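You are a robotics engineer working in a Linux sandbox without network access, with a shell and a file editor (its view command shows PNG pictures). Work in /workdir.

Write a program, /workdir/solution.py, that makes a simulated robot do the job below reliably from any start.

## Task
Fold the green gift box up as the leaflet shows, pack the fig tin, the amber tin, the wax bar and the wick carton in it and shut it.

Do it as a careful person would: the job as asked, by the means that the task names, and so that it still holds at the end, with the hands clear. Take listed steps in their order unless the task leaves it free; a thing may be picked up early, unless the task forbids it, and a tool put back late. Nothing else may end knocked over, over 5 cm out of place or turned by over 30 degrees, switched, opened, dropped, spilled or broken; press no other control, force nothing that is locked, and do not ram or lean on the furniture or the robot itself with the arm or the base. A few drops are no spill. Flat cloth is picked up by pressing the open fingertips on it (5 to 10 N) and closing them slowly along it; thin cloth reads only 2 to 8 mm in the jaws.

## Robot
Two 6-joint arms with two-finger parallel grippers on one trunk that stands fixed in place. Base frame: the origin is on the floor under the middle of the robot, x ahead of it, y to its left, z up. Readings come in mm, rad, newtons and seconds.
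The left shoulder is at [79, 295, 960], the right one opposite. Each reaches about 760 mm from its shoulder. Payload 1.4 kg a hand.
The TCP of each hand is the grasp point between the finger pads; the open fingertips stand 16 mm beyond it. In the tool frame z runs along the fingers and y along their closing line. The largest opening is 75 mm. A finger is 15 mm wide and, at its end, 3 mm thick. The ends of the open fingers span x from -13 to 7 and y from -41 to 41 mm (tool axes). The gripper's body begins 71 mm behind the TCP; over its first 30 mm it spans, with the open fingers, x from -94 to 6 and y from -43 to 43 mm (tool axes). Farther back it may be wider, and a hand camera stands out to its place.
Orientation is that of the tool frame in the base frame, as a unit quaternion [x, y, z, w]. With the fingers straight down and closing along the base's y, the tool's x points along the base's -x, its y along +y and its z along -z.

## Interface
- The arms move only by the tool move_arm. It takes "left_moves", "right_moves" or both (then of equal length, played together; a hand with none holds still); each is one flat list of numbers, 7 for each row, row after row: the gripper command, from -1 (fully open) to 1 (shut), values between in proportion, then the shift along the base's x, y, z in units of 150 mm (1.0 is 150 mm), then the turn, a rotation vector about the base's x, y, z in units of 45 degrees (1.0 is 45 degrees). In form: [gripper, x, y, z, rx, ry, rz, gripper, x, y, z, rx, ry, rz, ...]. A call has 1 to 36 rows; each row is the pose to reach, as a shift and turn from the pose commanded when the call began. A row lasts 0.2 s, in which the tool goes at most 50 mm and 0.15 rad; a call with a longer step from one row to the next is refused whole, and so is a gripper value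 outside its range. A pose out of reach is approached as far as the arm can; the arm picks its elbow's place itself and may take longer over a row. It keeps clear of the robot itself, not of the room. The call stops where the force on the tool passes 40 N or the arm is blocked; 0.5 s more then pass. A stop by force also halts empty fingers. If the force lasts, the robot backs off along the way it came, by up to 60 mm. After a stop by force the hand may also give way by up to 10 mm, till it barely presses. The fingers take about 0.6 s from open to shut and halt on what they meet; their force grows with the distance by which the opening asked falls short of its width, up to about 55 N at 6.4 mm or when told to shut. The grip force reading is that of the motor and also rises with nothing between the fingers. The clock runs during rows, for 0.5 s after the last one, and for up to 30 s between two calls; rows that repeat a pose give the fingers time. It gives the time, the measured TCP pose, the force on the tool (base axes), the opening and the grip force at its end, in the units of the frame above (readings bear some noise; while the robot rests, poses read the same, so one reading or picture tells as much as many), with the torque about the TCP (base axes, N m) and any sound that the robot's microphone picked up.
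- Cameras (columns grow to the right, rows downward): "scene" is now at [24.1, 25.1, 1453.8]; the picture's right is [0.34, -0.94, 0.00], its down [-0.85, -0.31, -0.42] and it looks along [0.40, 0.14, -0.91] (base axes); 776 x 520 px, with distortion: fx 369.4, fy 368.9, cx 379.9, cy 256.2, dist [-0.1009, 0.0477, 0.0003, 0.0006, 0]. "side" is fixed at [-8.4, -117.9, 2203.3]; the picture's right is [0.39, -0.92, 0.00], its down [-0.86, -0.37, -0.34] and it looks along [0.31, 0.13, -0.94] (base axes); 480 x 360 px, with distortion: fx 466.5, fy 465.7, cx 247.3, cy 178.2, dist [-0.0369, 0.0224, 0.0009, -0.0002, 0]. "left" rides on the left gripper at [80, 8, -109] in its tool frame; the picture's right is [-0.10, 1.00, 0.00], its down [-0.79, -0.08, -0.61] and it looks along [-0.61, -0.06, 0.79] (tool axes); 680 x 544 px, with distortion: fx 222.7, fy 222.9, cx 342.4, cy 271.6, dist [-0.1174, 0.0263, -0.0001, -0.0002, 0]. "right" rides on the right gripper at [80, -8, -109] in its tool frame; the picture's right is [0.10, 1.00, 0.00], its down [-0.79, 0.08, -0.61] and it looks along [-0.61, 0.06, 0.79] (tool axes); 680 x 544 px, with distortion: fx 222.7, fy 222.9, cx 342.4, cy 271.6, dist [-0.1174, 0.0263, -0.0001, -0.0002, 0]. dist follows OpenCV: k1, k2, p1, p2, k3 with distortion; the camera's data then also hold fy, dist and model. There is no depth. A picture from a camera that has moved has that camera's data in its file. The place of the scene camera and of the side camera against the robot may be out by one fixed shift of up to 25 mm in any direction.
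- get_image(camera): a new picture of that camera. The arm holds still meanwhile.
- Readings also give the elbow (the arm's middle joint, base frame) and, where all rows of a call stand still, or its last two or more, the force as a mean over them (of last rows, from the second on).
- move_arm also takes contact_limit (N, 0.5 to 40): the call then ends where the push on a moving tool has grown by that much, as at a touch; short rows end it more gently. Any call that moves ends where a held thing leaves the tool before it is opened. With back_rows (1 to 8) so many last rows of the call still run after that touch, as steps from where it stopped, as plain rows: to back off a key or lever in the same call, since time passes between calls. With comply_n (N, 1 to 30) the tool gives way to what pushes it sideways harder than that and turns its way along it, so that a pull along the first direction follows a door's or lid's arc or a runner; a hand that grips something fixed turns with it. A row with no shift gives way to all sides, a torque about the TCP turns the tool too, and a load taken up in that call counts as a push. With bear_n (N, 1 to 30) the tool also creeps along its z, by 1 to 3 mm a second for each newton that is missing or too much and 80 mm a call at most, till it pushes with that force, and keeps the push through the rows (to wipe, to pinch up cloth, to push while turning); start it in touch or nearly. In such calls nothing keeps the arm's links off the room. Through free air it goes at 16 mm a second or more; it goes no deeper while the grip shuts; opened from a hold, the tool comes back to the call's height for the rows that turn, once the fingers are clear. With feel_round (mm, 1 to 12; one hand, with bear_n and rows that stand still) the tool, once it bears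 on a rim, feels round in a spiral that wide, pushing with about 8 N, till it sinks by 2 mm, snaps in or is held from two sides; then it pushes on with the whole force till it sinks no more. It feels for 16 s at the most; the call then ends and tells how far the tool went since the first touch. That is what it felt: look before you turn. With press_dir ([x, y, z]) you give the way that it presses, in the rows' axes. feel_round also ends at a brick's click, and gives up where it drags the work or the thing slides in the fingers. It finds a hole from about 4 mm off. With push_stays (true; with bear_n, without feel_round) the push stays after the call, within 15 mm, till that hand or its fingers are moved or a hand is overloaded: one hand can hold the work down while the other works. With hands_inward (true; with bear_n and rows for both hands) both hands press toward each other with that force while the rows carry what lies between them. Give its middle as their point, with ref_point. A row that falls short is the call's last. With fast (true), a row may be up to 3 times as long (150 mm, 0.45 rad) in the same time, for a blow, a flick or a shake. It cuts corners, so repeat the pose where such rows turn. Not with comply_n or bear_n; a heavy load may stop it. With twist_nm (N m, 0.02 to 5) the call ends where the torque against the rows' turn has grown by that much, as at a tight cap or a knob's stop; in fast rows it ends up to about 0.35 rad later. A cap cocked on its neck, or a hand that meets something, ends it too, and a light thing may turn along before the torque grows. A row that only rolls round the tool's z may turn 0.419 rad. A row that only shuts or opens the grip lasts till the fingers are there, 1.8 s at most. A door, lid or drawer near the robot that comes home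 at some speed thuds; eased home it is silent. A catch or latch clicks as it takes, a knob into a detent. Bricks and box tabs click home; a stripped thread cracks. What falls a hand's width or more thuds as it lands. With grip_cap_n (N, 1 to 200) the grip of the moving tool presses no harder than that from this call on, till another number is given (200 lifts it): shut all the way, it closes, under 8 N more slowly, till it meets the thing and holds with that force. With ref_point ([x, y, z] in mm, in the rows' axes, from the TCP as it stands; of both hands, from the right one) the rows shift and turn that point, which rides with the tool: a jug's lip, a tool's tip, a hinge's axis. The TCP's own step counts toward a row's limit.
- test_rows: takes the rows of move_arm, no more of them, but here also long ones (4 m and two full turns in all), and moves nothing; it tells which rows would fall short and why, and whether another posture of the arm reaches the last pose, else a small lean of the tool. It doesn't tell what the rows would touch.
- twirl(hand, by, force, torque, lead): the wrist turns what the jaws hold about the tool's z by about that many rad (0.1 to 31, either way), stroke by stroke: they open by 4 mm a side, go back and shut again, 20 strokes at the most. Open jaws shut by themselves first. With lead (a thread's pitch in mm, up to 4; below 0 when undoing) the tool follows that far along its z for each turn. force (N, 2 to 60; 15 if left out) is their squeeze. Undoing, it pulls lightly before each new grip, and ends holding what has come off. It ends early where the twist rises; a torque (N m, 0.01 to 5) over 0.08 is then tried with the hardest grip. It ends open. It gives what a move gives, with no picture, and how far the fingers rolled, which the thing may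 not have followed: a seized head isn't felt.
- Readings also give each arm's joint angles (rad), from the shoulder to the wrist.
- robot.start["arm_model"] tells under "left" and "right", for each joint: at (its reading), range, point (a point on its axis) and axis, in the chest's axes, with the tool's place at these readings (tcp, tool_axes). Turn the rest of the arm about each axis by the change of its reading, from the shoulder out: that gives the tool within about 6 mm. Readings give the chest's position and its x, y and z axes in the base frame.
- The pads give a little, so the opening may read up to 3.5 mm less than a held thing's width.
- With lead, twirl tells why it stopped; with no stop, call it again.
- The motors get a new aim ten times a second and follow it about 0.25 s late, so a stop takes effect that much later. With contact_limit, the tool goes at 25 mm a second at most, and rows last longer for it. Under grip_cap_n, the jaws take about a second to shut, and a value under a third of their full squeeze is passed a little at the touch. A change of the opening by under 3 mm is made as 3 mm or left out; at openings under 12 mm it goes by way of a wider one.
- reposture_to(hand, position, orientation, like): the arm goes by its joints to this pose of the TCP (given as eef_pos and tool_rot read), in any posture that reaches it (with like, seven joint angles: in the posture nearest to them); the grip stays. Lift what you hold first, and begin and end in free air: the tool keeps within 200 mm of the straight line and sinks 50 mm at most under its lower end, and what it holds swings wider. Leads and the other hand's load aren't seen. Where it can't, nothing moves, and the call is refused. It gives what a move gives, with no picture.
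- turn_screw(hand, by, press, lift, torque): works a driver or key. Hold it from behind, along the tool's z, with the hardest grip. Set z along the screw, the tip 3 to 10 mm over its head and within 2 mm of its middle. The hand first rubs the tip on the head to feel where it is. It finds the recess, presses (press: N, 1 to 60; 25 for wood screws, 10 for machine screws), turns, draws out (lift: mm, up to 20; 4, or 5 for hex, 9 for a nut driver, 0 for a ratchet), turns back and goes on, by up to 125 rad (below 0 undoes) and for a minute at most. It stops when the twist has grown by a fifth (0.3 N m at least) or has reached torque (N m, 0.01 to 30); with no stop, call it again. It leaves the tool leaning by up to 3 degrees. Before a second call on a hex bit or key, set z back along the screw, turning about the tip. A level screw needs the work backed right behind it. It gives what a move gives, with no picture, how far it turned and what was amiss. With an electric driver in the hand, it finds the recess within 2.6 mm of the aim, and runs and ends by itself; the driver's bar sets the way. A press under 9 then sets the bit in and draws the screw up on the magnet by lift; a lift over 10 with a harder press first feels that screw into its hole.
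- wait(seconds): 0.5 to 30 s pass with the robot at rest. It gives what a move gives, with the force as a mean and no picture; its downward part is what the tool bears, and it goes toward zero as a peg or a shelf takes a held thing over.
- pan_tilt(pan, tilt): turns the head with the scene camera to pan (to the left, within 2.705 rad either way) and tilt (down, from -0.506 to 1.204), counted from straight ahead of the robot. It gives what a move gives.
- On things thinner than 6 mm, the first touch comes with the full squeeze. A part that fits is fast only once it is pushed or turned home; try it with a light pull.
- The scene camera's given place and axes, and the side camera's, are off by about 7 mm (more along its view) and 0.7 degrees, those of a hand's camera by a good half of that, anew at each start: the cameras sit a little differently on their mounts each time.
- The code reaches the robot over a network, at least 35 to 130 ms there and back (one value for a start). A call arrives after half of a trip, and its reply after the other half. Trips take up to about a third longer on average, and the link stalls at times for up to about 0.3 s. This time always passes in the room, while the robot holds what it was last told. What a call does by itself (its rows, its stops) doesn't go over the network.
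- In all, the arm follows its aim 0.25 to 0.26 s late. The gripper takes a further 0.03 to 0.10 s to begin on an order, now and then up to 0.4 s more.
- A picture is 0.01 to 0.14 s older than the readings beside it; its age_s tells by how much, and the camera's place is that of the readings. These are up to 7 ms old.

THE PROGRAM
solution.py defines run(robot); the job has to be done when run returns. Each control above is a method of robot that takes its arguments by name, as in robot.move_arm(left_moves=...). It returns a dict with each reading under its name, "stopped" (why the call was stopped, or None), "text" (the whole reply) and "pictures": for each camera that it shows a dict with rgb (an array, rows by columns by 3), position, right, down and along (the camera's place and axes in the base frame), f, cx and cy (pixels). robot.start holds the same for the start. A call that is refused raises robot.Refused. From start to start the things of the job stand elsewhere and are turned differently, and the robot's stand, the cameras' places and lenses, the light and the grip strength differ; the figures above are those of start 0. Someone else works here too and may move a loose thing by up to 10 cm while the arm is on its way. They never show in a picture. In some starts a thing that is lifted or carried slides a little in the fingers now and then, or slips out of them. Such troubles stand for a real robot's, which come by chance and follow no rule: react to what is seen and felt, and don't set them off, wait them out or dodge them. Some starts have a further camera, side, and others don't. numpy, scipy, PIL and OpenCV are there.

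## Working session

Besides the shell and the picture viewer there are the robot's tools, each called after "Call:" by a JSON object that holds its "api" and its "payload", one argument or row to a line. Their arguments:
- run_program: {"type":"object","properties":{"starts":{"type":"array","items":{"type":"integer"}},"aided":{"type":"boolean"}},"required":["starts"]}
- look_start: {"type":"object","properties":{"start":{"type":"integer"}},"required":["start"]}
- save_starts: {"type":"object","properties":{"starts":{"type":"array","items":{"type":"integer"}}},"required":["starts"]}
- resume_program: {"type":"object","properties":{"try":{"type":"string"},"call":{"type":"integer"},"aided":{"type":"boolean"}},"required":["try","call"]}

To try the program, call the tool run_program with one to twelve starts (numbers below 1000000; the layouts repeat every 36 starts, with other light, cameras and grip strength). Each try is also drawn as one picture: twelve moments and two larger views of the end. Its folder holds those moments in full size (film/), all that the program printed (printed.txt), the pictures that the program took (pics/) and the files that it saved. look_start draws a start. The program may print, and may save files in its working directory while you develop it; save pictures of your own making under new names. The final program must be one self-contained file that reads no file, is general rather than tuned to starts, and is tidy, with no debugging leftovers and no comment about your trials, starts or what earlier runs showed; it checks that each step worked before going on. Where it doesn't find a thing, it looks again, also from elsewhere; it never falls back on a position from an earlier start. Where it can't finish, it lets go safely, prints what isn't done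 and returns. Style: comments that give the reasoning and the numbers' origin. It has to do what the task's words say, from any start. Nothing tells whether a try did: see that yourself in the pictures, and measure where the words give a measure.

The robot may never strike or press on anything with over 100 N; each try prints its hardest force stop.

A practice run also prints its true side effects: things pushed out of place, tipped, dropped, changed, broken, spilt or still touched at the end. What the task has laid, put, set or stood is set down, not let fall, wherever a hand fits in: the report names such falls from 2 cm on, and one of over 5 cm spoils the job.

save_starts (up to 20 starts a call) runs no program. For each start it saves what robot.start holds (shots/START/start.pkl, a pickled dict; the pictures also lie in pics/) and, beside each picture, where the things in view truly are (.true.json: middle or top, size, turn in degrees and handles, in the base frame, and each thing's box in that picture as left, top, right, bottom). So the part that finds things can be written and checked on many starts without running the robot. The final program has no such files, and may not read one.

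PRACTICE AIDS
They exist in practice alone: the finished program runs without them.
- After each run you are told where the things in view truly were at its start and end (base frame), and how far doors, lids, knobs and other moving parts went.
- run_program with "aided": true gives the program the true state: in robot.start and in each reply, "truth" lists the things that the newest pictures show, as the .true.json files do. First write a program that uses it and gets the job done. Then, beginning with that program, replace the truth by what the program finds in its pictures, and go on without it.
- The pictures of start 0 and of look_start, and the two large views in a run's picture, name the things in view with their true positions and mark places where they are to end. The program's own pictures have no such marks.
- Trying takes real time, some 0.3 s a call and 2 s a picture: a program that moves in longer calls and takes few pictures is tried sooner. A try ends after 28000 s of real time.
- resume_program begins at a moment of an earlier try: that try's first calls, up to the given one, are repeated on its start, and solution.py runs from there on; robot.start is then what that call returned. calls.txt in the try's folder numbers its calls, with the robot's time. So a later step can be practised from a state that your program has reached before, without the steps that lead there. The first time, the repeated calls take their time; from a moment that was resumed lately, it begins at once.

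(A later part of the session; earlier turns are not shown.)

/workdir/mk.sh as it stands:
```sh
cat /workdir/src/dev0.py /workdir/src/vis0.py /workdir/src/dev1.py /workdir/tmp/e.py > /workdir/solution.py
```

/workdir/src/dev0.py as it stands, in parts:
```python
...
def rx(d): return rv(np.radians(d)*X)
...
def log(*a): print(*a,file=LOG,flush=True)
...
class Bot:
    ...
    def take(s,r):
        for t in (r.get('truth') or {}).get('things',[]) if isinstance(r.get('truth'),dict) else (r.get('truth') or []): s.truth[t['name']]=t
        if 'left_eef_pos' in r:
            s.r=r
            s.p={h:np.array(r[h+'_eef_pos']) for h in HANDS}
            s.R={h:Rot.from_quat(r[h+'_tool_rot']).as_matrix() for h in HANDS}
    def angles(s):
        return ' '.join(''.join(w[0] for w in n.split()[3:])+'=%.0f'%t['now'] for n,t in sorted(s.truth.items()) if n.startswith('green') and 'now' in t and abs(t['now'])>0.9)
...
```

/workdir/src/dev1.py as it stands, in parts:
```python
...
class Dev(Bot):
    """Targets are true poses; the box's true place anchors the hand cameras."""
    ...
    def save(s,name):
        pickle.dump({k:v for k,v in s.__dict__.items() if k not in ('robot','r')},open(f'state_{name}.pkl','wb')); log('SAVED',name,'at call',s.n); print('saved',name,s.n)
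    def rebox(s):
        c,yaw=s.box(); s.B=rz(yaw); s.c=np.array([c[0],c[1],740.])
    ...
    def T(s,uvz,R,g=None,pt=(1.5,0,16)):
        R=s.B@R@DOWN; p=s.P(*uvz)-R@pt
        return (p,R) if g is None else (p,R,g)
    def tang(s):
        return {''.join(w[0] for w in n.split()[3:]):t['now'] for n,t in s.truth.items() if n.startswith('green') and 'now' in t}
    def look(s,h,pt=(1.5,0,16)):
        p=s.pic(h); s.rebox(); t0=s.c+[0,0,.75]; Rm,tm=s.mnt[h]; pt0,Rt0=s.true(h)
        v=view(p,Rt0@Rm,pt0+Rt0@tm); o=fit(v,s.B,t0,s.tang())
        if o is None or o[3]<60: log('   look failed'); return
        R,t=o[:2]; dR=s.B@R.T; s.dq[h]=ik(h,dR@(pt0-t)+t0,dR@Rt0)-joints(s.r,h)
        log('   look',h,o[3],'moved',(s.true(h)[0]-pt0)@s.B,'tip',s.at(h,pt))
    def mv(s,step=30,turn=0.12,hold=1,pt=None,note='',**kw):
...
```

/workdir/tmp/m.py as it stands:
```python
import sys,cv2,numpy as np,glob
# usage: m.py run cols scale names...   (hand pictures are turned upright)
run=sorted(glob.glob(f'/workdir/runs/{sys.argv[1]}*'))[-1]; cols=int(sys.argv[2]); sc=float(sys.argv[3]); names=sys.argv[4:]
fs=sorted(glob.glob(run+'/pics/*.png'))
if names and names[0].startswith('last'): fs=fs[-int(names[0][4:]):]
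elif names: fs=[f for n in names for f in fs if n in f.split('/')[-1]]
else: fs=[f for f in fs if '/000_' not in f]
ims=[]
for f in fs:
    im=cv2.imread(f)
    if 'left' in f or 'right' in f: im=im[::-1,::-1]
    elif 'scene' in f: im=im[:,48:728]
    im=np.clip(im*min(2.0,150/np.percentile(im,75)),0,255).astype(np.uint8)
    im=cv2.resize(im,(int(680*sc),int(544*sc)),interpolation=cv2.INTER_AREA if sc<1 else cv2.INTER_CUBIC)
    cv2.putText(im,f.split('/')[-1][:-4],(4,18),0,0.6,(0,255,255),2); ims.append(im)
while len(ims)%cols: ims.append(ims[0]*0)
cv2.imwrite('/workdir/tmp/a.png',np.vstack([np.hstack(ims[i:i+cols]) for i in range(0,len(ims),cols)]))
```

```bash
cd /workdir; ./L
```

```text
9  r aim [  -0. -141.    5.] is [  -3.2 -142.6    3.2] F [-2.7 -1.6  1.6] w 75.0   
10  r aim [  -0. -141.   -2.] is [  -3.9 -141.9   -0.5] F [-2.4 -2.1  4.3] w 75.0   
11  r aim [  -0. -130.   -2.] is [  -3.3 -139.5   -0.7] F [-2.9 -3.7  3.4] w 75.0   
12  r aim [  -0. -105.   -2.] is [  -5.8 -130.5   -0.4] F [-4.2 -6.1  2.9] w 75.0   
13  r aim [  -0. -105.    3.] is [  -5.9 -131.1    2.1] F [-1.7 -6.1 -1.4] w 75.0   rs=2
14  r aim [  -0. -105.    8.] is [  -5.  -130.8    4.9] F [ 0.6 -5.3 -1.8] w 75.0   rs=5
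15  r aim [  -0. -105.   13.] is [  -5.3 -131.     6. ] F [ 0.  -5.1 -3.5] w 75.0   rs=6
16  r aim [  -0. -105.   18.] is [  -5.1 -130.9   10.8] F [ 0.8 -5.3 -3.4] w 75.0   rs=9
17  r aim [  -0. -105.   23.] is [  -5.2 -111.4   21.8] F [ 0.1 -0.2 -2. ] w 75.0   ls=1
18 pic right ls=1 [399.0, -27.0, 741.0] -88.0
   look right 107 moved [ 3.7 -2.5 -2.1] tip [  -2.7 -113.8   19.7]
```

```bash
cd /workdir; cat > tmp/e.py <<'E'
def run(robot):
    b=Dev(robot,('007','held')); T=b.T
    F=(1.5,-37.5,16)
    for th,push,st in ((3,40,6),(10,40,6),(-3,40,6),(3,55,10)):
        R=rx(th); log('try',th,push,st)
        b.mv(right=[T((0,-145,30),R,-1,F),T((0,-143,8),R,-1,F)],step=10,pt=F)
        b.look('right',F)
        b.mv(right=[T((0,-141,-2),R,-1,F),T((0,-135+push,-2),R,-1,F)],step=5,pt=F)
        b.mv(right=T((0,-135+push,25),R,-1,F),step=st,pt=F)
        if b.tang()['rs']>8: break
    else: return
    b.look('right',F)
    b.mv(right=T((0,-80,25),R,-1,F),step=5,pt=F)
    b.look('right',F)
    b.mv(right=T((0,-145,25),R,-1,F),step=10,pt=F,note='free')
    b.look('right',F); b.save('side')
    for k in range(4):
        b.take(robot.wait(seconds=2*3**k if k<3 else 30)); log(b.angles())
    b.look('left')
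E
sh mk.sh
```

```text
(no output)
```

Call:
{"api": "resume_program", "payload": {
  "try": "007_start13",
  "call": 8,
  "aided": true
}}

```text
start 13: the program ran to its end; ended at 76 s after 14 calls; force stops 0; side effects: gift is still touched; picture: runs/009_start13/film.png
truly, at the start (base frame, mm): green gift box middle [398.0, -27.0, 741.0], turned -88.0 degrees; fig tin middle [269.0, -210.0, 749.0], turned -6.0 degrees; green gift box inside top [400.0, -27.0, 742.0], turned -88.0 degrees; amber tin middle [400.0, -235.0, 749.0], turned 120.0 degrees; wax bar middle [327.0, 194.0, 749.0], turned -88.0 degrees; wick carton middle [246.0, 240.0, 749.0], turned -96.0 degrees; green gift box right side middle [403.0, -138.0, 741.0], turned to -0.0 degrees (shut 90.0, open 0.0); green gift box right front ear middle [311.0, -141.0, 741.0], turned to -0.0 degrees (shut 90.0, open 0.0); green gift box left side middle [394.0, 83.0, 741.0], turned to -0.0 degrees (shut 90.0, open 0.0); green gift box left front ear middle [302.0, 80.0, 741.0], turned to -0.0 degrees (shut 90.0, open 0.0); green gift box right back ear middle [492.0, -134.0, 741.0], turned to 0.0 degrees (shut 90.0, open 0.0); green gift box front wall middle [308.0, -31.0, 741.0], turned to -0.0 degrees (shut 90.0, open 0.0); green gift box left back ear middle [483.0, 87.0, 741.0], turned to 0.0 degrees (shut 90.0, open 0.0); green gift box wall top middle [281.0, -32.0, 741.0], turned to -0.0 degrees (shut 90.0, open 0.0); green gift box inner wall middle [254.0, -33.0, 741.0], turned to -0.0 degrees (shut 90.0, open 0.0); green gift box back wall middle [488.0, -24.0, 741.0], turned to -0.0 degrees (shut 90.0, open 0.0)
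truly, at the end (base frame, mm): green gift box middle [399.0, -29.0, 741.0], turned -89.0 degrees; fig tin middle [269.0, -210.0, 749.0], turned -6.0 degrees; green gift box inside top [400.0, -29.0, 742.0], turned -89.0 degrees; amber tin middle [400.0, -235.0, 749.0], turned 120.0 degrees; wax bar middle [327.0, 194.0, 749.0], turned -88.0 degrees; wick carton middle [246.0, 240.0, 749.0], turned -96.0 degrees; green gift box right side middle [401.0, -140.0, 744.0], turned to 6.4 degrees (shut 90.0, open 0.0); green gift box left side middle [396.0, 81.0, 742.0], turned to 1.3 degrees (shut 90.0, open 0.0); green gift box right front ear middle [310.0, -142.0, 744.0], turned to -0.0 degrees (shut 90.0, open 0.0); green gift box left front ear middle [304.0, 79.0, 742.0], turned to 0.0 degrees (shut 90.0, open 0.0); green gift box left back ear middle [486.0, 83.0, 742.0], turned to 0.0 degrees (shut 90.0, open 0.0); green gift box right back ear middle [491.0, -138.0, 744.0], turned to -0.0 degrees (shut 90.0, open 0.0); green gift box front wall middle [309.0, -32.0, 741.0], turned to 0.0 degrees (shut 90.0, open 0.0); green gift box back wall middle [489.0, -27.0, 741.0], turned to 0.0 degrees (shut 90.0, open 0.0); green gift box wall top middle [282.0, -32.0, 741.0], turned to -0.0 degrees (shut 90.0, open 0.0); green gift box inner wall middle [255.0, -33.0, 741.0], turned to -0.0 degrees (shut 90.0, open 0.0)
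truly, parts that move: green gift box right side turns from 90 (shut) to 0 (open) degrees: -0 at the start, -0 to 14.9 on the way, 6.4 at the end; green gift box right front ear turns from 90 (shut) to 0 (open) degrees: -0 at the start, -0 to -0 on the way, -0 at the end; green gift box left side turns from 90 (shut) to 0 (open) degrees: -0 at the start, -0 to 1.3 on the way, 1.3 at the end; green gift box left front ear turns from 90 (shut) to 0 (open) degrees: -0 at the start, -0 to -0 on the way, 0 at the end; green gift box right back ear turns from 90 (shut) to 0 (open) degrees: 0 at the start, 0 to 0 on the way, -0 at the end; green gift box front wall turns from 90 (shut) to 0 (open) degrees: -0 at the start, -0 to -0 on the way, 0 at the end; green gift box left back ear turns from 90 (shut) to 0 (open) degrees: 0 at the start, 0 to 0 on the way, 0 at the end; green gift box wall top turns from 90 (shut) to 0 (open) degrees: -0 at the start, -0 to -0 on the way, -0 at the end
saved side 17
```

```bash
cd /workdir; ./L
```

```text
try 3 40 6
9  r aim [   0. -143.    8.] is [  -1.3 -142.1    6. ] F [-2.8 -2.1  2.5] w 75.0   
10 pic right  [398.0, -27.0, 741.0] -88.0
   look right 115 moved [ 1.4 -1.5  0.9] tip [   0.  -143.6    6.8]
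11  r aim [  0. -95.  -2.] is [  -0.6 -130.7    6.2] F [-2.2 -8.4  4.9] w 75.0   rs=8
12  r aim [  0. -95.  25.] is [   0.5 -129.7   19.6] F [ 2.7 -6.2 -3. ] w 75.0   ls=1 rs=15
13 pic right ls=1 rs=15 [398.0, -27.0, 743.0] -88.0
   look right 106 moved [ 0.4 -3.9 -7. ] tip [   0.9 -133.4   12. ]
14  r aim [ -0. -80.  25.] is [ -3.7 -84.1  22.6] F [-3.4 -1.3  1. ] w 75.0   ls=1 rs=6
15 pic right ls=1 rs=6 [398.0, -27.0, 741.0] -88.0
   look right 80 moved [2.2 3.2 5.2] tip [ -1.3 -81.3  28.5]
16 free r aim [   0. -145.   25.] is [  -1.1 -147.    22.6] F [ 3.4  1.7 -1.3] w 75.0   ls=1 rs=6
17 pic right ls=1 rs=6 [398.0, -27.0, 741.0] -88.0
   look right 102 moved [-2.7  2.8 -1.1] tip [  -3.6 -144.1   21.3]
SAVED side at call 17
ls=1 rs=6
ls=1 rs=6
ls=1 rs=6
ls=1 rs=6
18 pic left ls=1 rs=6 [399.0, -29.0, 741.0] -89.0
   look left 181 moved [0.3 0.6 1.7] tip [-1.2 66.9  3.6]
```

```bash
cd /workdir; cat > tmp/e.py <<'E'
def run(robot):
    b=Dev(robot,('009','side')); T=b.T; b.rebox()
    F=(1.5,0,16); R=rx(30)
    b.mv(right=[T((0,-145,25),R,1,F),T((0,-143,8),R,1,F)],step=10,pt=F)
    b.look('right',F)
    b.mv(right=[T((0,-141,-1),R,1,F),T((0,-118,-1),R,1,F)],step=5,pt=F)
    b.mv(right=[T((0,-110,15),R,1,F)],step=5,pt=F)
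    b.look('right',F)
    for v,z in ((-100,25),(-88,30),(-78,30),(-68,28),(-60,22),(-55,14),(-52,6)):
        b.mv(right=[T((0,-100,25),R,1,F),T((0,v,z),R,1,F)],step=6,pt=F)
        if v==-78: b.look('right',F)
        b.mv(right=[T((0,-90,35),R,1,F),T((0,-125,25),R,1,F)],step=10,pt=F,note='   free')
    b.look('right',F); b.save('side')
    for k in range(4):
        b.take(robot.wait(seconds=2*3**k if k<3 else 30)); log(b.angles())
    b.look('left')
E
sh mk.sh
```

```text
(no output)
```

Call:
{"api": "resume_program", "payload": {
  "try": "009_start13",
  "call": 17,
  "aided": true
}}

```text
start 13: the program ran to its end; ended at 117 s after 26 calls; force stops 0; side effects: gift is still touched; picture: runs/010_start13/film.png
truly, at the start (base frame, mm): green gift box middle [398.0, -27.0, 741.0], turned -88.0 degrees; fig tin middle [269.0, -210.0, 749.0], turned -6.0 degrees; green gift box inside top [400.0, -27.0, 742.0], turned -88.0 degrees; amber tin middle [400.0, -235.0, 749.0], turned 120.0 degrees; wax bar middle [327.0, 194.0, 749.0], turned -88.0 degrees; wick carton middle [246.0, 240.0, 749.0], turned -96.0 degrees; green gift box right side middle [403.0, -138.0, 741.0], turned to -0.0 degrees (shut 90.0, open 0.0); green gift box right front ear middle [311.0, -141.0, 741.0], turned to -0.0 degrees (shut 90.0, open 0.0); green gift box left side middle [394.0, 83.0, 741.0], turned to -0.0 degrees (shut 90.0, open 0.0); green gift box left front ear middle [302.0, 80.0, 741.0], turned to -0.0 degrees (shut 90.0, open 0.0); green gift box right back ear middle [492.0, -134.0, 741.0], turned to 0.0 degrees (shut 90.0, open 0.0); green gift box front wall middle [308.0, -31.0, 741.0], turned to -0.0 degrees (shut 90.0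, open 0.0); green gift box left back ear middle [483.0, 87.0, 741.0], turned to 0.0 degrees (shut 90.0, open 0.0); green gift box wall top middle [281.0, -32.0, 741.0], turned to -0.0 degrees (shut 90.0, open 0.0); green gift box inner wall middle [254.0, -33.0, 741.0], turned to -0.0 degrees (shut 90.0, open 0.0); green gift box back wall middle [488.0, -24.0, 741.0], turned to -0.0 degrees (shut 90.0, open 0.0)
truly, at the end (base frame, mm): green gift box middle [400.0, -31.0, 741.0], turned -89.0 degrees; fig tin middle [269.0, -210.0, 749.0], turned -6.0 degrees; green gift box inside top [401.0, -31.0, 742.0], turned -89.0 degrees; amber tin middle [400.0, -235.0, 749.0], turned 120.0 degrees; wax bar middle [327.0, 194.0, 749.0], turned -88.0 degrees; wick carton middle [246.0, 240.0, 749.0], turned -96.0 degrees; green gift box right side middle [401.0, -141.0, 746.0], turned to 11.9 degrees (shut 90.0, open 0.0); green gift box left side middle [398.0, 80.0, 742.0], turned to 1.3 degrees (shut 90.0, open 0.0); green gift box right front ear middle [310.0, -142.0, 746.0], turned to -0.0 degrees (shut 90.0, open 0.0); green gift box left front ear middle [306.0, 78.0, 742.0], turned to 0.0 degrees (shut 90.0, open 0.0); green gift box right back ear middle [491.0, -139.0, 746.0], turned to -0.0 degrees (shut 90.0, open 0.0); green gift box left back ear middle [487.0, 81.0, 742.0], turned to 0.0 degrees (shut 90.0, open 0.0); green gift box front wall middle [310.0, -32.0, 741.0], turned to 0.0 degrees (shut 90.0, open 0.0); green gift box back wall middle [490.0, -29.0, 741.0], turned to 0.0 degrees (shut 90.0, open 0.0); green gift box wall top middle [282.0, -33.0, 741.0], turned to -0.0 degrees (shut 90.0, open 0.0); green gift box inner wall middle [256.0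, -33.0, 741.0], turned to -0.0 degrees (shut 90.0, open 0.0)
truly, parts that move: green gift box right side turns from 90 (shut) to 0 (open) degrees: -0 at the start, -0 to 22.7 on the way, 11.9 at the end; green gift box right front ear turns from 90 (shut) to 0 (open) degrees: -0 at the start, -0 to -0 on the way, -0 at the end; green gift box left side turns from 90 (shut) to 0 (open) degrees: -0 at the start, -0 to 1.3 on the way, 1.3 at the end; green gift box left front ear turns from 90 (shut) to 0 (open) degrees: -0 at the start, -0 to -0 on the way, 0 at the end; green gift box right back ear turns from 90 (shut) to 0 (open) degrees: 0 at the start, 0 to 0 on the way, -0 at the end; green gift box front wall turns from 90 (shut) to 0 (open) degrees: -0 at the start, -0 to -0 on the way, 0 at the end; green gift box left back ear turns from 90 (shut) to 0 (open) degrees: 0 at the start, 0 to 0 on the way, 0 at the end; green gift box wall top turns from 90 (shut) to 0 (open) degrees: -0 at the start, -0 to -0 on the way, -0 at the end
saved side 38
```

```bash
cd /workdir; ./L; python3 tmp/m.py 010 3 0.7
```

```text
18  r aim [   0. -143.    8.] is [  -1.7 -141.7    8.2] F [-0.3  0.2  1.7] w 0.0   ls=1 rs=6
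19 pic right ls=1 rs=6 [398.0, -27.0, 741.0] -88.0
   look right 131 moved [-0.3  3.8  1.8] tip [  -1.9 -137.8   10.1]
20  r aim [   0. -118.   -1.] is [  -3.3 -131.5   -2.2] F [-2.  -6.8  5.7] w 0.0   ls=1 rs=5
21  r aim [   0. -110.   15.] is [  -2.1 -130.5    5.6] F [ 0.2 -5.1 -1.3] w 0.0   ls=1 rs=13
22 pic right ls=1 rs=13 [398.0, -27.0, 741.0] -88.0
   look right 119 moved [-1.1 -3.  -2.2] tip [  -3.2 -133.4    3.4]
23  r aim [   0. -100.   25.] is [  -3.9 -130.1   12.3] F [-0.3 -7.8 -2.5] w 0.0   ls=1 rs=23
24    free r aim [   0. -125.   25.] is [  -3.4 -129.7   22.1] F [ 0.6  0.4 -0.1] w 0.0   ls=1 rs=12
25  r aim [ -0. -88.  30.] is [  0.3 -89.9  28.2] F [-0.3 -1.2 -1.2] w 0.0   ls=1 rs=12
26    free r aim [   0. -125.   25.] is [  -0.1 -125.4   25.8] F [0.2 0.1 0.8] w 0.0   ls=1 rs=12
27  r aim [  0. -78.  30.] is [ -0.6 -78.1  28.4] F [-0.3 -0.8 -0.7] w 0.0   ls=1 rs=12
28 pic right ls=1 rs=12 [399.0, -28.0, 741.0] -88.0
   look right 131 moved [ 0.8 -1.9  1.4] tip [ -0.9 -79.1  29.7]
29    free r aim [   0. -125.   25.] is [  -1.1 -125.8   24.4] F [-0.4  0.1  0.6] w 0.0   ls=1 rs=12
30  r aim [  0. -68.  28.] is [ -1.3 -67.8  27.4] F [-1.4 -1.2  0.6] w 0.0   ls=1 rs=12
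31    free r aim [   0. -125.   25.] is [  -2.2 -125.2   24.8] F [-0.9  0.1  1. ] w 0.0   ls=1 rs=12
32  r aim [  0. -60.  22.] is [ -1.5 -60.8  21.7] F [-2.7 -0.3  1.2] w 0.0   ls=1 rs=12
33    free r aim [   0. -125.   25.] is [  -3.5 -126.6   22.4] F [-1.5  1.3  0.7] w 0.0   ls=1 rs=12
34  r aim [ -0. -55.  14.] is [ -0.5 -54.3  15.3] F [-3.  -2.4  1.7] w 0.0   ls=1 rs=12
35    free r aim [   0. -125.   25.] is [   0.5 -125.4   26.2] F [0.1 0.7 1.7] w 0.0   ls=1 rs=12
36  r aim [  0. -52.   6.] is [ -0.6 -52.3   5.7] F [-3.1 -2.   1.5] w 0.0   ls=1 rs=12
37    free r aim [   0. -125.   25.] is [  -1.6 -125.6   21.9] F [0.1 1.  0.7] w 0.0   ls=1 rs=12
38 pic right ls=1 rs=12 [399.0, -29.0, 741.0] -88.0
   look right 129 moved [1.4 4.3 0.4] tip [  -0.2 -120.2   22.4]
SAVED side at call 38
ls=1 rs=12
ls=1 rs=12
ls=1 rs=12
ls=1 rs=12
39 pic left ls=1 rs=12 [400.0, -31.0, 741.0] -89.0
   look left 178 moved [ 0.1 -0.1  1.7] tip [-1.1 66.9  3.7]
```

View /workdir/tmp/a.png

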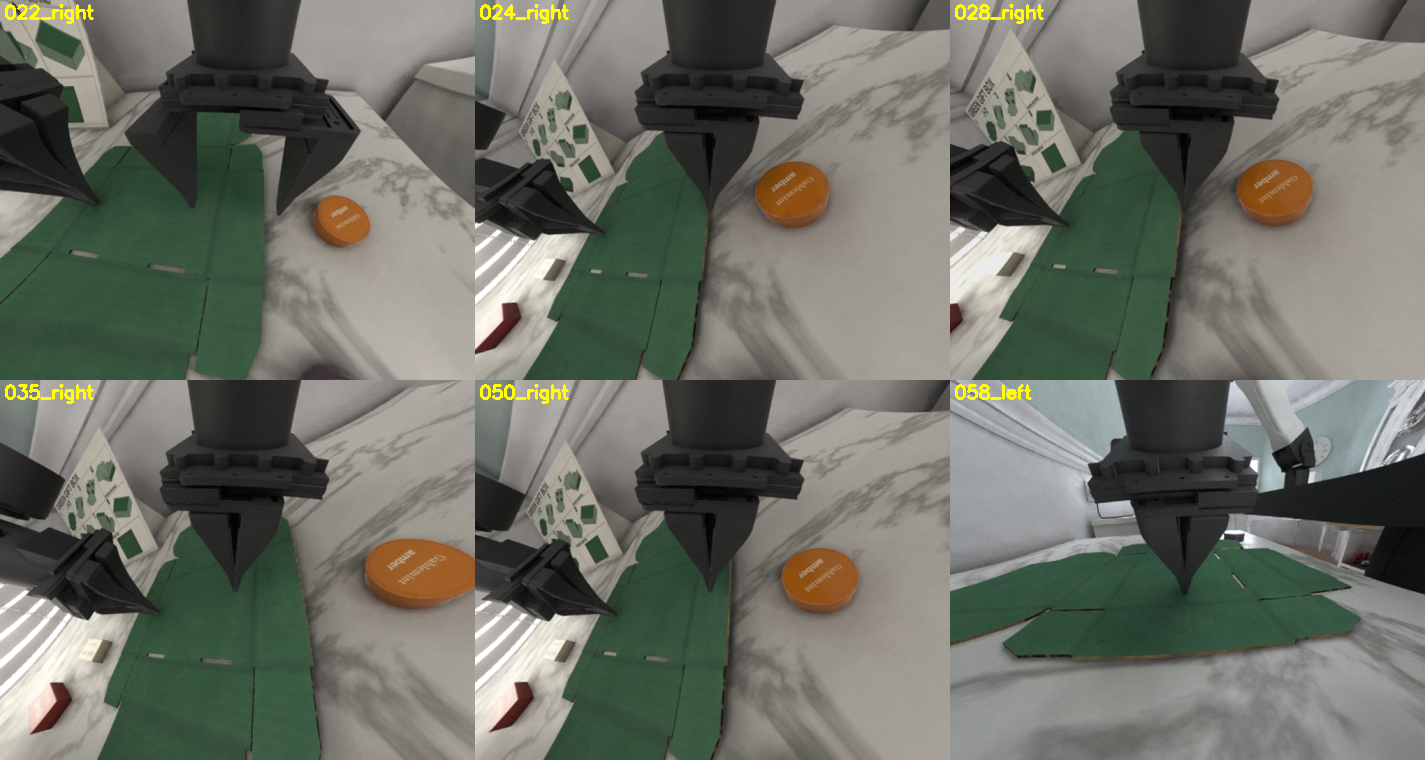

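```bash
cd /workdir && ls && cat src/dev0.py && cat src/dev1.py && cat tmp/e.py
```

```text
L
mk.sh
pics
runs
shots
solution.py
src
start0
tmp
import numpy as np, pickle, json, os, cv2, glob
from scipy.spatial.transform import Rotation as Rot
HANDS=('left','right')
DOWN=np.diag([-1.,1,-1])
X,Y,Z=np.eye(3)
def rv(v): return Rot.from_rotvec(v).as_matrix()
def lg(R): return Rot.from_matrix(R).as_rotvec()
def rx(d): return rv(np.radians(d)*X)
def ry(d): return rv(np.radians(d)*Y)
def rz(d): return rv(np.radians(d)*Z)
SHOW=True
LOG=open('log.txt','w')
def log(*a): print(*a,file=LOG,flush=True)
np.set_printoptions(precision=1,suppress=True,linewidth=200)
class Bot:
    def __init__(s,robot):
        s.robot=robot; s.r=robot.start; s.truth={}
        s.take(robot.start)
        s.cmd={h:(s.p[h].copy(),s.R[h].copy()) for h in HANDS}
        s.g={h:1-2*min(75,s.r[h+'_grip_width'])/75 for h in HANDS}
        s.n=0
    def take(s,r):
        for t in (r.get('truth') or {}).get('things',[]) if isinstance(r.get('truth'),dict) else (r.get('truth') or []): s.truth[t['name']]=t
        if 'left_eef_pos' in r:
            s.r=r
            s.p={h:np.array(r[h+'_eef_pos']) for h in HANDS}
            s.R={h:Rot.from_quat(r[h+'_tool_rot']).as_matrix() for h in HANDS}
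    def angles(s):
        return ' '.join(''.join(w[0] for w in n.split()[3:])+'=%.0f'%t['now'] for n,t in sorted(s.truth.items()) if n.startswith('green') and 'now' in t and abs(t['now'])>0.9)
    def box(s):
        b=s.truth['green gift box']; return np.array(b['centre']),b['yaw']+90
    def pic(s,c):
        r=s.robot.get_image(camera=c); s.take(r); s.n+=1
        log(s.n,'pic',c,s.angles(),s.truth.get('green gift box',{}).get('centre'),s.truth.get('green gift box',{}).get('yaw'))
        return r['pictures'][c]
    def go(s,step=30,turn=0.12,hold=0,**kw):
        ways={h:kw.pop(h) for h in HANDS if h in kw}
        ways={h:(w if isinstance(w,list) else [w]) for h,w in ways.items()}
        seq={h:[] for h in ways}; cur={h:(*s.cmd[h],s.g[h]) for h in ways}
        for k in range(max(len(w) for w in ways.values())):
            n=1; seg={}
            for h,w in ways.items():
                p0,R0,g0=cur[h]; t=w[min(k,len(w)-1)]
                p1=p0 if t[0] is None else np.array(t[0],float); R1=R0 if len(t)<2 or t[1] is None else t[1]; g1=g0 if len(t)<3 else t[2]
                d=p1-p0; a=lg(R1@R0.T); seg[h]=(p0,R0,d,a,g1); cur[h]=(p1,R1,g1)
                n=max(n,int(np.ceil(np.linalg.norm(d)/step)),int(np.ceil(np.linalg.norm(a)/turn)))
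            for h,(p0,R0,d,a,g1) in seg.items():
                seq[h]+=[(p0+d*i/n,rv(a*i/n)@R0,g1) for i in range(1,n+1)]
        for h in seq: seq[h]+=seq[h][-1:]*hold
        N=len(next(iter(seq.values())))
        for a in range(0,N,36):
            args={}
            for h in seq:
                p0,R0=s.cmd[h]; rows=[]
                for p,R,g in seq[h][a:a+36]: rows+=[g,*((p-p0)/150),*(lg(R@R0.T)/(np.pi/4))]
                args[h+'_moves']=[float(x) for x in rows]
            r=s.robot.move_arm(**args,**kw); s.take(r); s.n+=1
            extra=[l for l in r['text'].split('\n') if l.split(':')[0] not in r or l.startswith('sound') or l.startswith('stopped')]
            for h in seq:
                p,R,g=seq[h][a:a+36][-1]; s.cmd[h]=(p,R); s.g[h]=g
                log(s.n,h,'cmd',p,'err',s.p[h]-p,np.degrees(lg(s.R[h]@R.T)),'F',np.array(r.get(h+'_mean force',r[h+'_ft_force'])),'w',r[h+'_grip_width'],r['stopped'] or '',extra or '',s.angles() if SHOW else '')
                if r['stopped'] or 'reach' in r['text'] or 'bear_n' in kw: s.cmd[h]=(s.p[h].copy(),s.R[h].copy())
            if r['stopped']: break
        return r
    def sync(s,h,p,R):
        r=s.robot.reposture_to(hand=h,position=[float(x) for x in p],orientation=[float(x) for x in Rot.from_matrix(R).as_quat()]); s.take(r); s.n+=1
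        s.cmd[h]=(np.array(p,float),R)
        log(s.n,h,'sync',np.array(p,float),'err',s.p[h]-p,np.degrees(lg(s.R[h]@R.T)))
        return r
def tip(p,R,g=None):
    p=np.array(p,float)-16*R[:,2]
    return (p,R) if g is None else (p,R,g)
R_ZERO=np.array([[0,0,1],[0,1,0],[-1,0,0.]]); MIR=np.diag([1.,-1,1])
QLO=np.array([-2.583,-1.536,0.035,-1.536,0.035,-2.059]); QHI=np.array([3.019,2.059,3.054,1.536,3.107,2.059])
def _rot(i,a):
    c,s=np.cos(a),np.sin(a); M=np.eye(3); j,k=(i+1)%3,(i+2)%3; M[j,j]=M[k,k]=c; M[k,j]=s; M[j,k]=-s; return M
def chain(h,q):
    A=_rot(2,q[0]); p1=np.array([60,-300,960.]); p2=p1+A@[20,0,0]
    p3=p2+A@_rot(1,q[1])@[0,0,264]; f=q[1]+q[2]-np.pi/2
    p4=p3+A@_rot(1,f)@[245,0,60]; B=A@_rot(1,f+q[3]); p5=p4+B@[74,0,0]
    R=B@_rot(2,np.pi/2-q[4])@_rot(0,q[5])@R_ZERO; p=p5+R@[44,0,166.3]
    pts=np.array([p1,p2,p3,p4,p5,p5]); ax=np.array([Z,A[:,1],A[:,1],A[:,1],-B[:,2],R[:,2]])
    if h=='left': return MIR@p,MIR@R@MIR,pts@MIR,-ax@MIR
    return p,R,pts,ax
def fk(h,q): return chain(h,q)[:2]
def ik(h,p,R):
    if h=='left': p,R=MIR@p,MIR@R@MIR
    w=p-R@[44,0,166.3]-[60,-300,960]; q1=np.arctan2(w[1],w[0]); A=_rot(2,q1); z=A.T@R[:,2]
    q5=np.pi/2+np.arcsin(np.clip(z[1],-1,1))*-1; f4=np.arctan2(-z[2],z[0]); f4+=2*np.pi*(f4<-np.pi/2)
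    M=(A@_rot(1,f4)@_rot(2,np.pi/2-q5)).T@R@R_ZERO.T; q6=np.arctan2(M[2,1],M[1,1])
    r=np.hypot(w[0],w[1])-20-74*np.cos(f4); e=w[2]+74*np.sin(f4); d=np.hypot(r,e); L=np.hypot(245,60)
    c=(264**2+L*L-d*d)/(2*264*L)
    if abs(c)>1: return None
    q2=np.arctan2(r,e)-np.arccos((264**2+d*d-L*L)/(2*264*d)); q3=np.pi-np.arccos(c)+np.arctan2(60,245)
    return np.array([q1,q2,q3,f4-(q2+q3-np.pi/2),q5,q6])
def margin(h,p,R):
    q=ik(h,np.asarray(p,float),R)
    return -9 if q is None else min((q-QLO).min(),(QHI-q).min())
def joints(r,h): return np.delete(np.array(r[h+'_joint angles']),2)
FRIC=np.array([.005,.012,.008,.007,.006,.007])
class Dev(Bot):
    """Targets are true poses; the box's true place anchors the hand cameras."""
    def __init__(s,robot,state=None):
        Bot.__init__(s,robot)
        s.dq={h:np.zeros(6) for h in HANDS}; s.fc={h:np.zeros(6) for h in HANDS}; s.aim={h:s.cmd[h] for h in HANDS}; s.mnt={}; s.ang={}
        if state:
            f=sorted(glob.glob(f'/workdir/runs/{state[0]}*/state_{state[1]}.pkl'))[0]
            tr=s.truth; s.__dict__.update(pickle.load(open(f,'rb'))); s.truth.update(tr)
        else:
            for h in HANDS: s.mnt[h]=fingers(robot.start['pictures'][h],h)[:2]
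            s.rebox()
    def save(s,name):
        pickle.dump({k:v for k,v in s.__dict__.items() if k not in ('robot','r')},open(f'state_{name}.pkl','wb')); log('SAVED',name,'at call',s.n); print('saved',name,s.n)
    def rebox(s):
        c,yaw=s.box(); s.B=rz(yaw); s.c=np.array([c[0],c[1],740.])
    def P(s,u,v,z): return s.c+s.B@[u,v,z]
    def true(s,h): return fk(h,joints(s.r,h)+s.dq[h])
    def at(s,h,pt=(1.5,0,16)):
        p,R=s.true(h); return (p+R@pt-s.c)@s.B
    def T(s,uvz,R,g=None,pt=(1.5,0,16)):
        R=s.B@R@DOWN; p=s.P(*uvz)-R@pt
        return (p,R) if g is None else (p,R,g)
    def tang(s):
        return {''.join(w[0] for w in n.split()[3:]):t['now'] for n,t in s.truth.items() if n.startswith('green') and 'now' in t}
    def look(s,h,pt=(1.5,0,16)):
        p=s.pic(h); s.rebox(); t0=s.c+[0,0,.75]; Rm,tm=s.mnt[h]; pt0,Rt0=s.true(h)
        v=view(p,Rt0@Rm,pt0+Rt0@tm); o=fit(v,s.B,t0,s.tang())
        if o is None or o[3]<60: log('   look failed'); return
        R,t=o[:2]; dR=s.B@R.T; s.dq[h]=ik(h,dR@(pt0-t)+t0,dR@Rt0)-joints(s.r,h)
        log('   look',h,o[3],'moved',(s.true(h)[0]-pt0)@s.B,'tip',s.at(h,pt))
    def mv(s,step=30,turn=0.12,hold=1,pt=None,note='',**kw):
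        ways={h:kw.pop(h) for h in HANDS if h in kw}
        ways={h:(w if isinstance(w,list) else [w]) for h,w in ways.items()}
        seq={h:[] for h in ways}; cur={h:(*s.aim[h],s.g[h]) for h in ways}
        for k in range(max(len(w) for w in ways.values())):
            n=1; seg={}
            for h,w in ways.items():
                p0,R0,g0=cur[h]; t=w[min(k,len(w)-1)]
                p1=p0 if t[0] is None else np.array(t[0],float); R1=R0 if t[1] is None else t[1]; g1=g0 if len(t)<3 else t[2]
                d=p1-p0; a=lg(R1@R0.T); seg[h]=(p0,R0,d,a,g0,g1); cur[h]=(p1,R1,g1)
                n=max(n,int(np.ceil(np.linalg.norm(d)/step)),int(np.ceil(np.linalg.norm(a)/turn)))
            for h,(p0,R0,d,a,g0,g1) in seg.items():
                seq[h]+=[(p0+d*i/n,rv(a*i/n)@R0,g0+(g1-g0)*i/n) for i in range(1,n+1)]
        rows={}
        for h in seq:
            q0=ik(h,*s.aim[h]); rows[h]=[]
            for p,R,g in seq[h]+seq[h][-1:]*hold:
                q=ik(h,p,R)
                if margin(h,p,R)<0: log('LIMIT',h,p,q)
                s.fc[h]=np.clip(s.fc[h]+3*(q-q0),-FRIC,FRIC); q0=q
                rows[h].append((*fk(h,q-s.dq[h]+s.fc[h]),g))
            s.aim[h]=seq[h][-1][:2]
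        for a in range(0,len(rows[h]),36):
            args={}
            for h in rows:
                p0,R0=s.cmd[h]; args[h+'_moves']=[float(x) for p,R,g in rows[h][a:a+36] for x in (g,*((p-p0)/150),*(lg(R@R0.T)/(np.pi/4)))]
            r=s.robot.move_arm(**args,**kw); s.take(r); s.n+=1
            extra=[l[:150] for l in r['text'].split('\n') if l.split(':')[0] not in r or l.startswith('sound') or l.startswith('heard')]
            for h in rows:
                p,R,s.g[h]=rows[h][a:a+36][-1]; s.cmd[h]=(p,R)
                if r['stopped'] or 'reach' in r['text'] or 'bear_n' in kw: s.cmd[h]=(s.p[h].copy(),s.R[h].copy()); s.aim[h]=s.true(h); s.fc[h]*=0
            if r['stopped']: break
        for h in rows:
            k=np.array(pt if pt is not None else (1.5,0,16)); p,R=s.aim[h]
            log(s.n,note,h[0],'aim',(p+R@k-s.c)@s.B,'is',s.at(h,k),'F',np.array(r.get(h+'_mean force',r[h+'_ft_force']))@s.B,'w',r[h+'_grip_width'],r['stopped'] or '',extra or '',s.angles())
        return r
    def begin(s,left,right):
        for h,t in (('left',left),('right',right)): s.sync(h,*t[:2]); s.aim[h]=t[:2]
def run(robot):
    b=Dev(robot,('009','side')); T=b.T; b.rebox()
    F=(1.5,0,16); R=rx(30)
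    b.mv(right=[T((0,-145,25),R,1,F),T((0,-143,8),R,1,F)],step=10,pt=F)
    b.look('right',F)
    b.mv(right=[T((0,-141,-1),R,1,F),T((0,-118,-1),R,1,F)],step=5,pt=F)
    b.mv(right=[T((0,-110,15),R,1,F)],step=5,pt=F)
    b.look('right',F)
    for v,z in ((-100,25),(-88,30),(-78,30),(-68,28),(-60,22),(-55,14),(-52,6)):
        b.mv(right=[T((0,-100,25),R,1,F),T((0,v,z),R,1,F)],step=6,pt=F)
        if v==-78: b.look('right',F)
        b.mv(right=[T((0,-90,35),R,1,F),T((0,-125,25),R,1,F)],step=10,pt=F,note='   free')
    b.look('right',F); b.save('side')
    for k in range(4):
        b.take(robot.wait(seconds=2*3**k if k<3 else 30)); log(b.angles())
    b.look('left')
```

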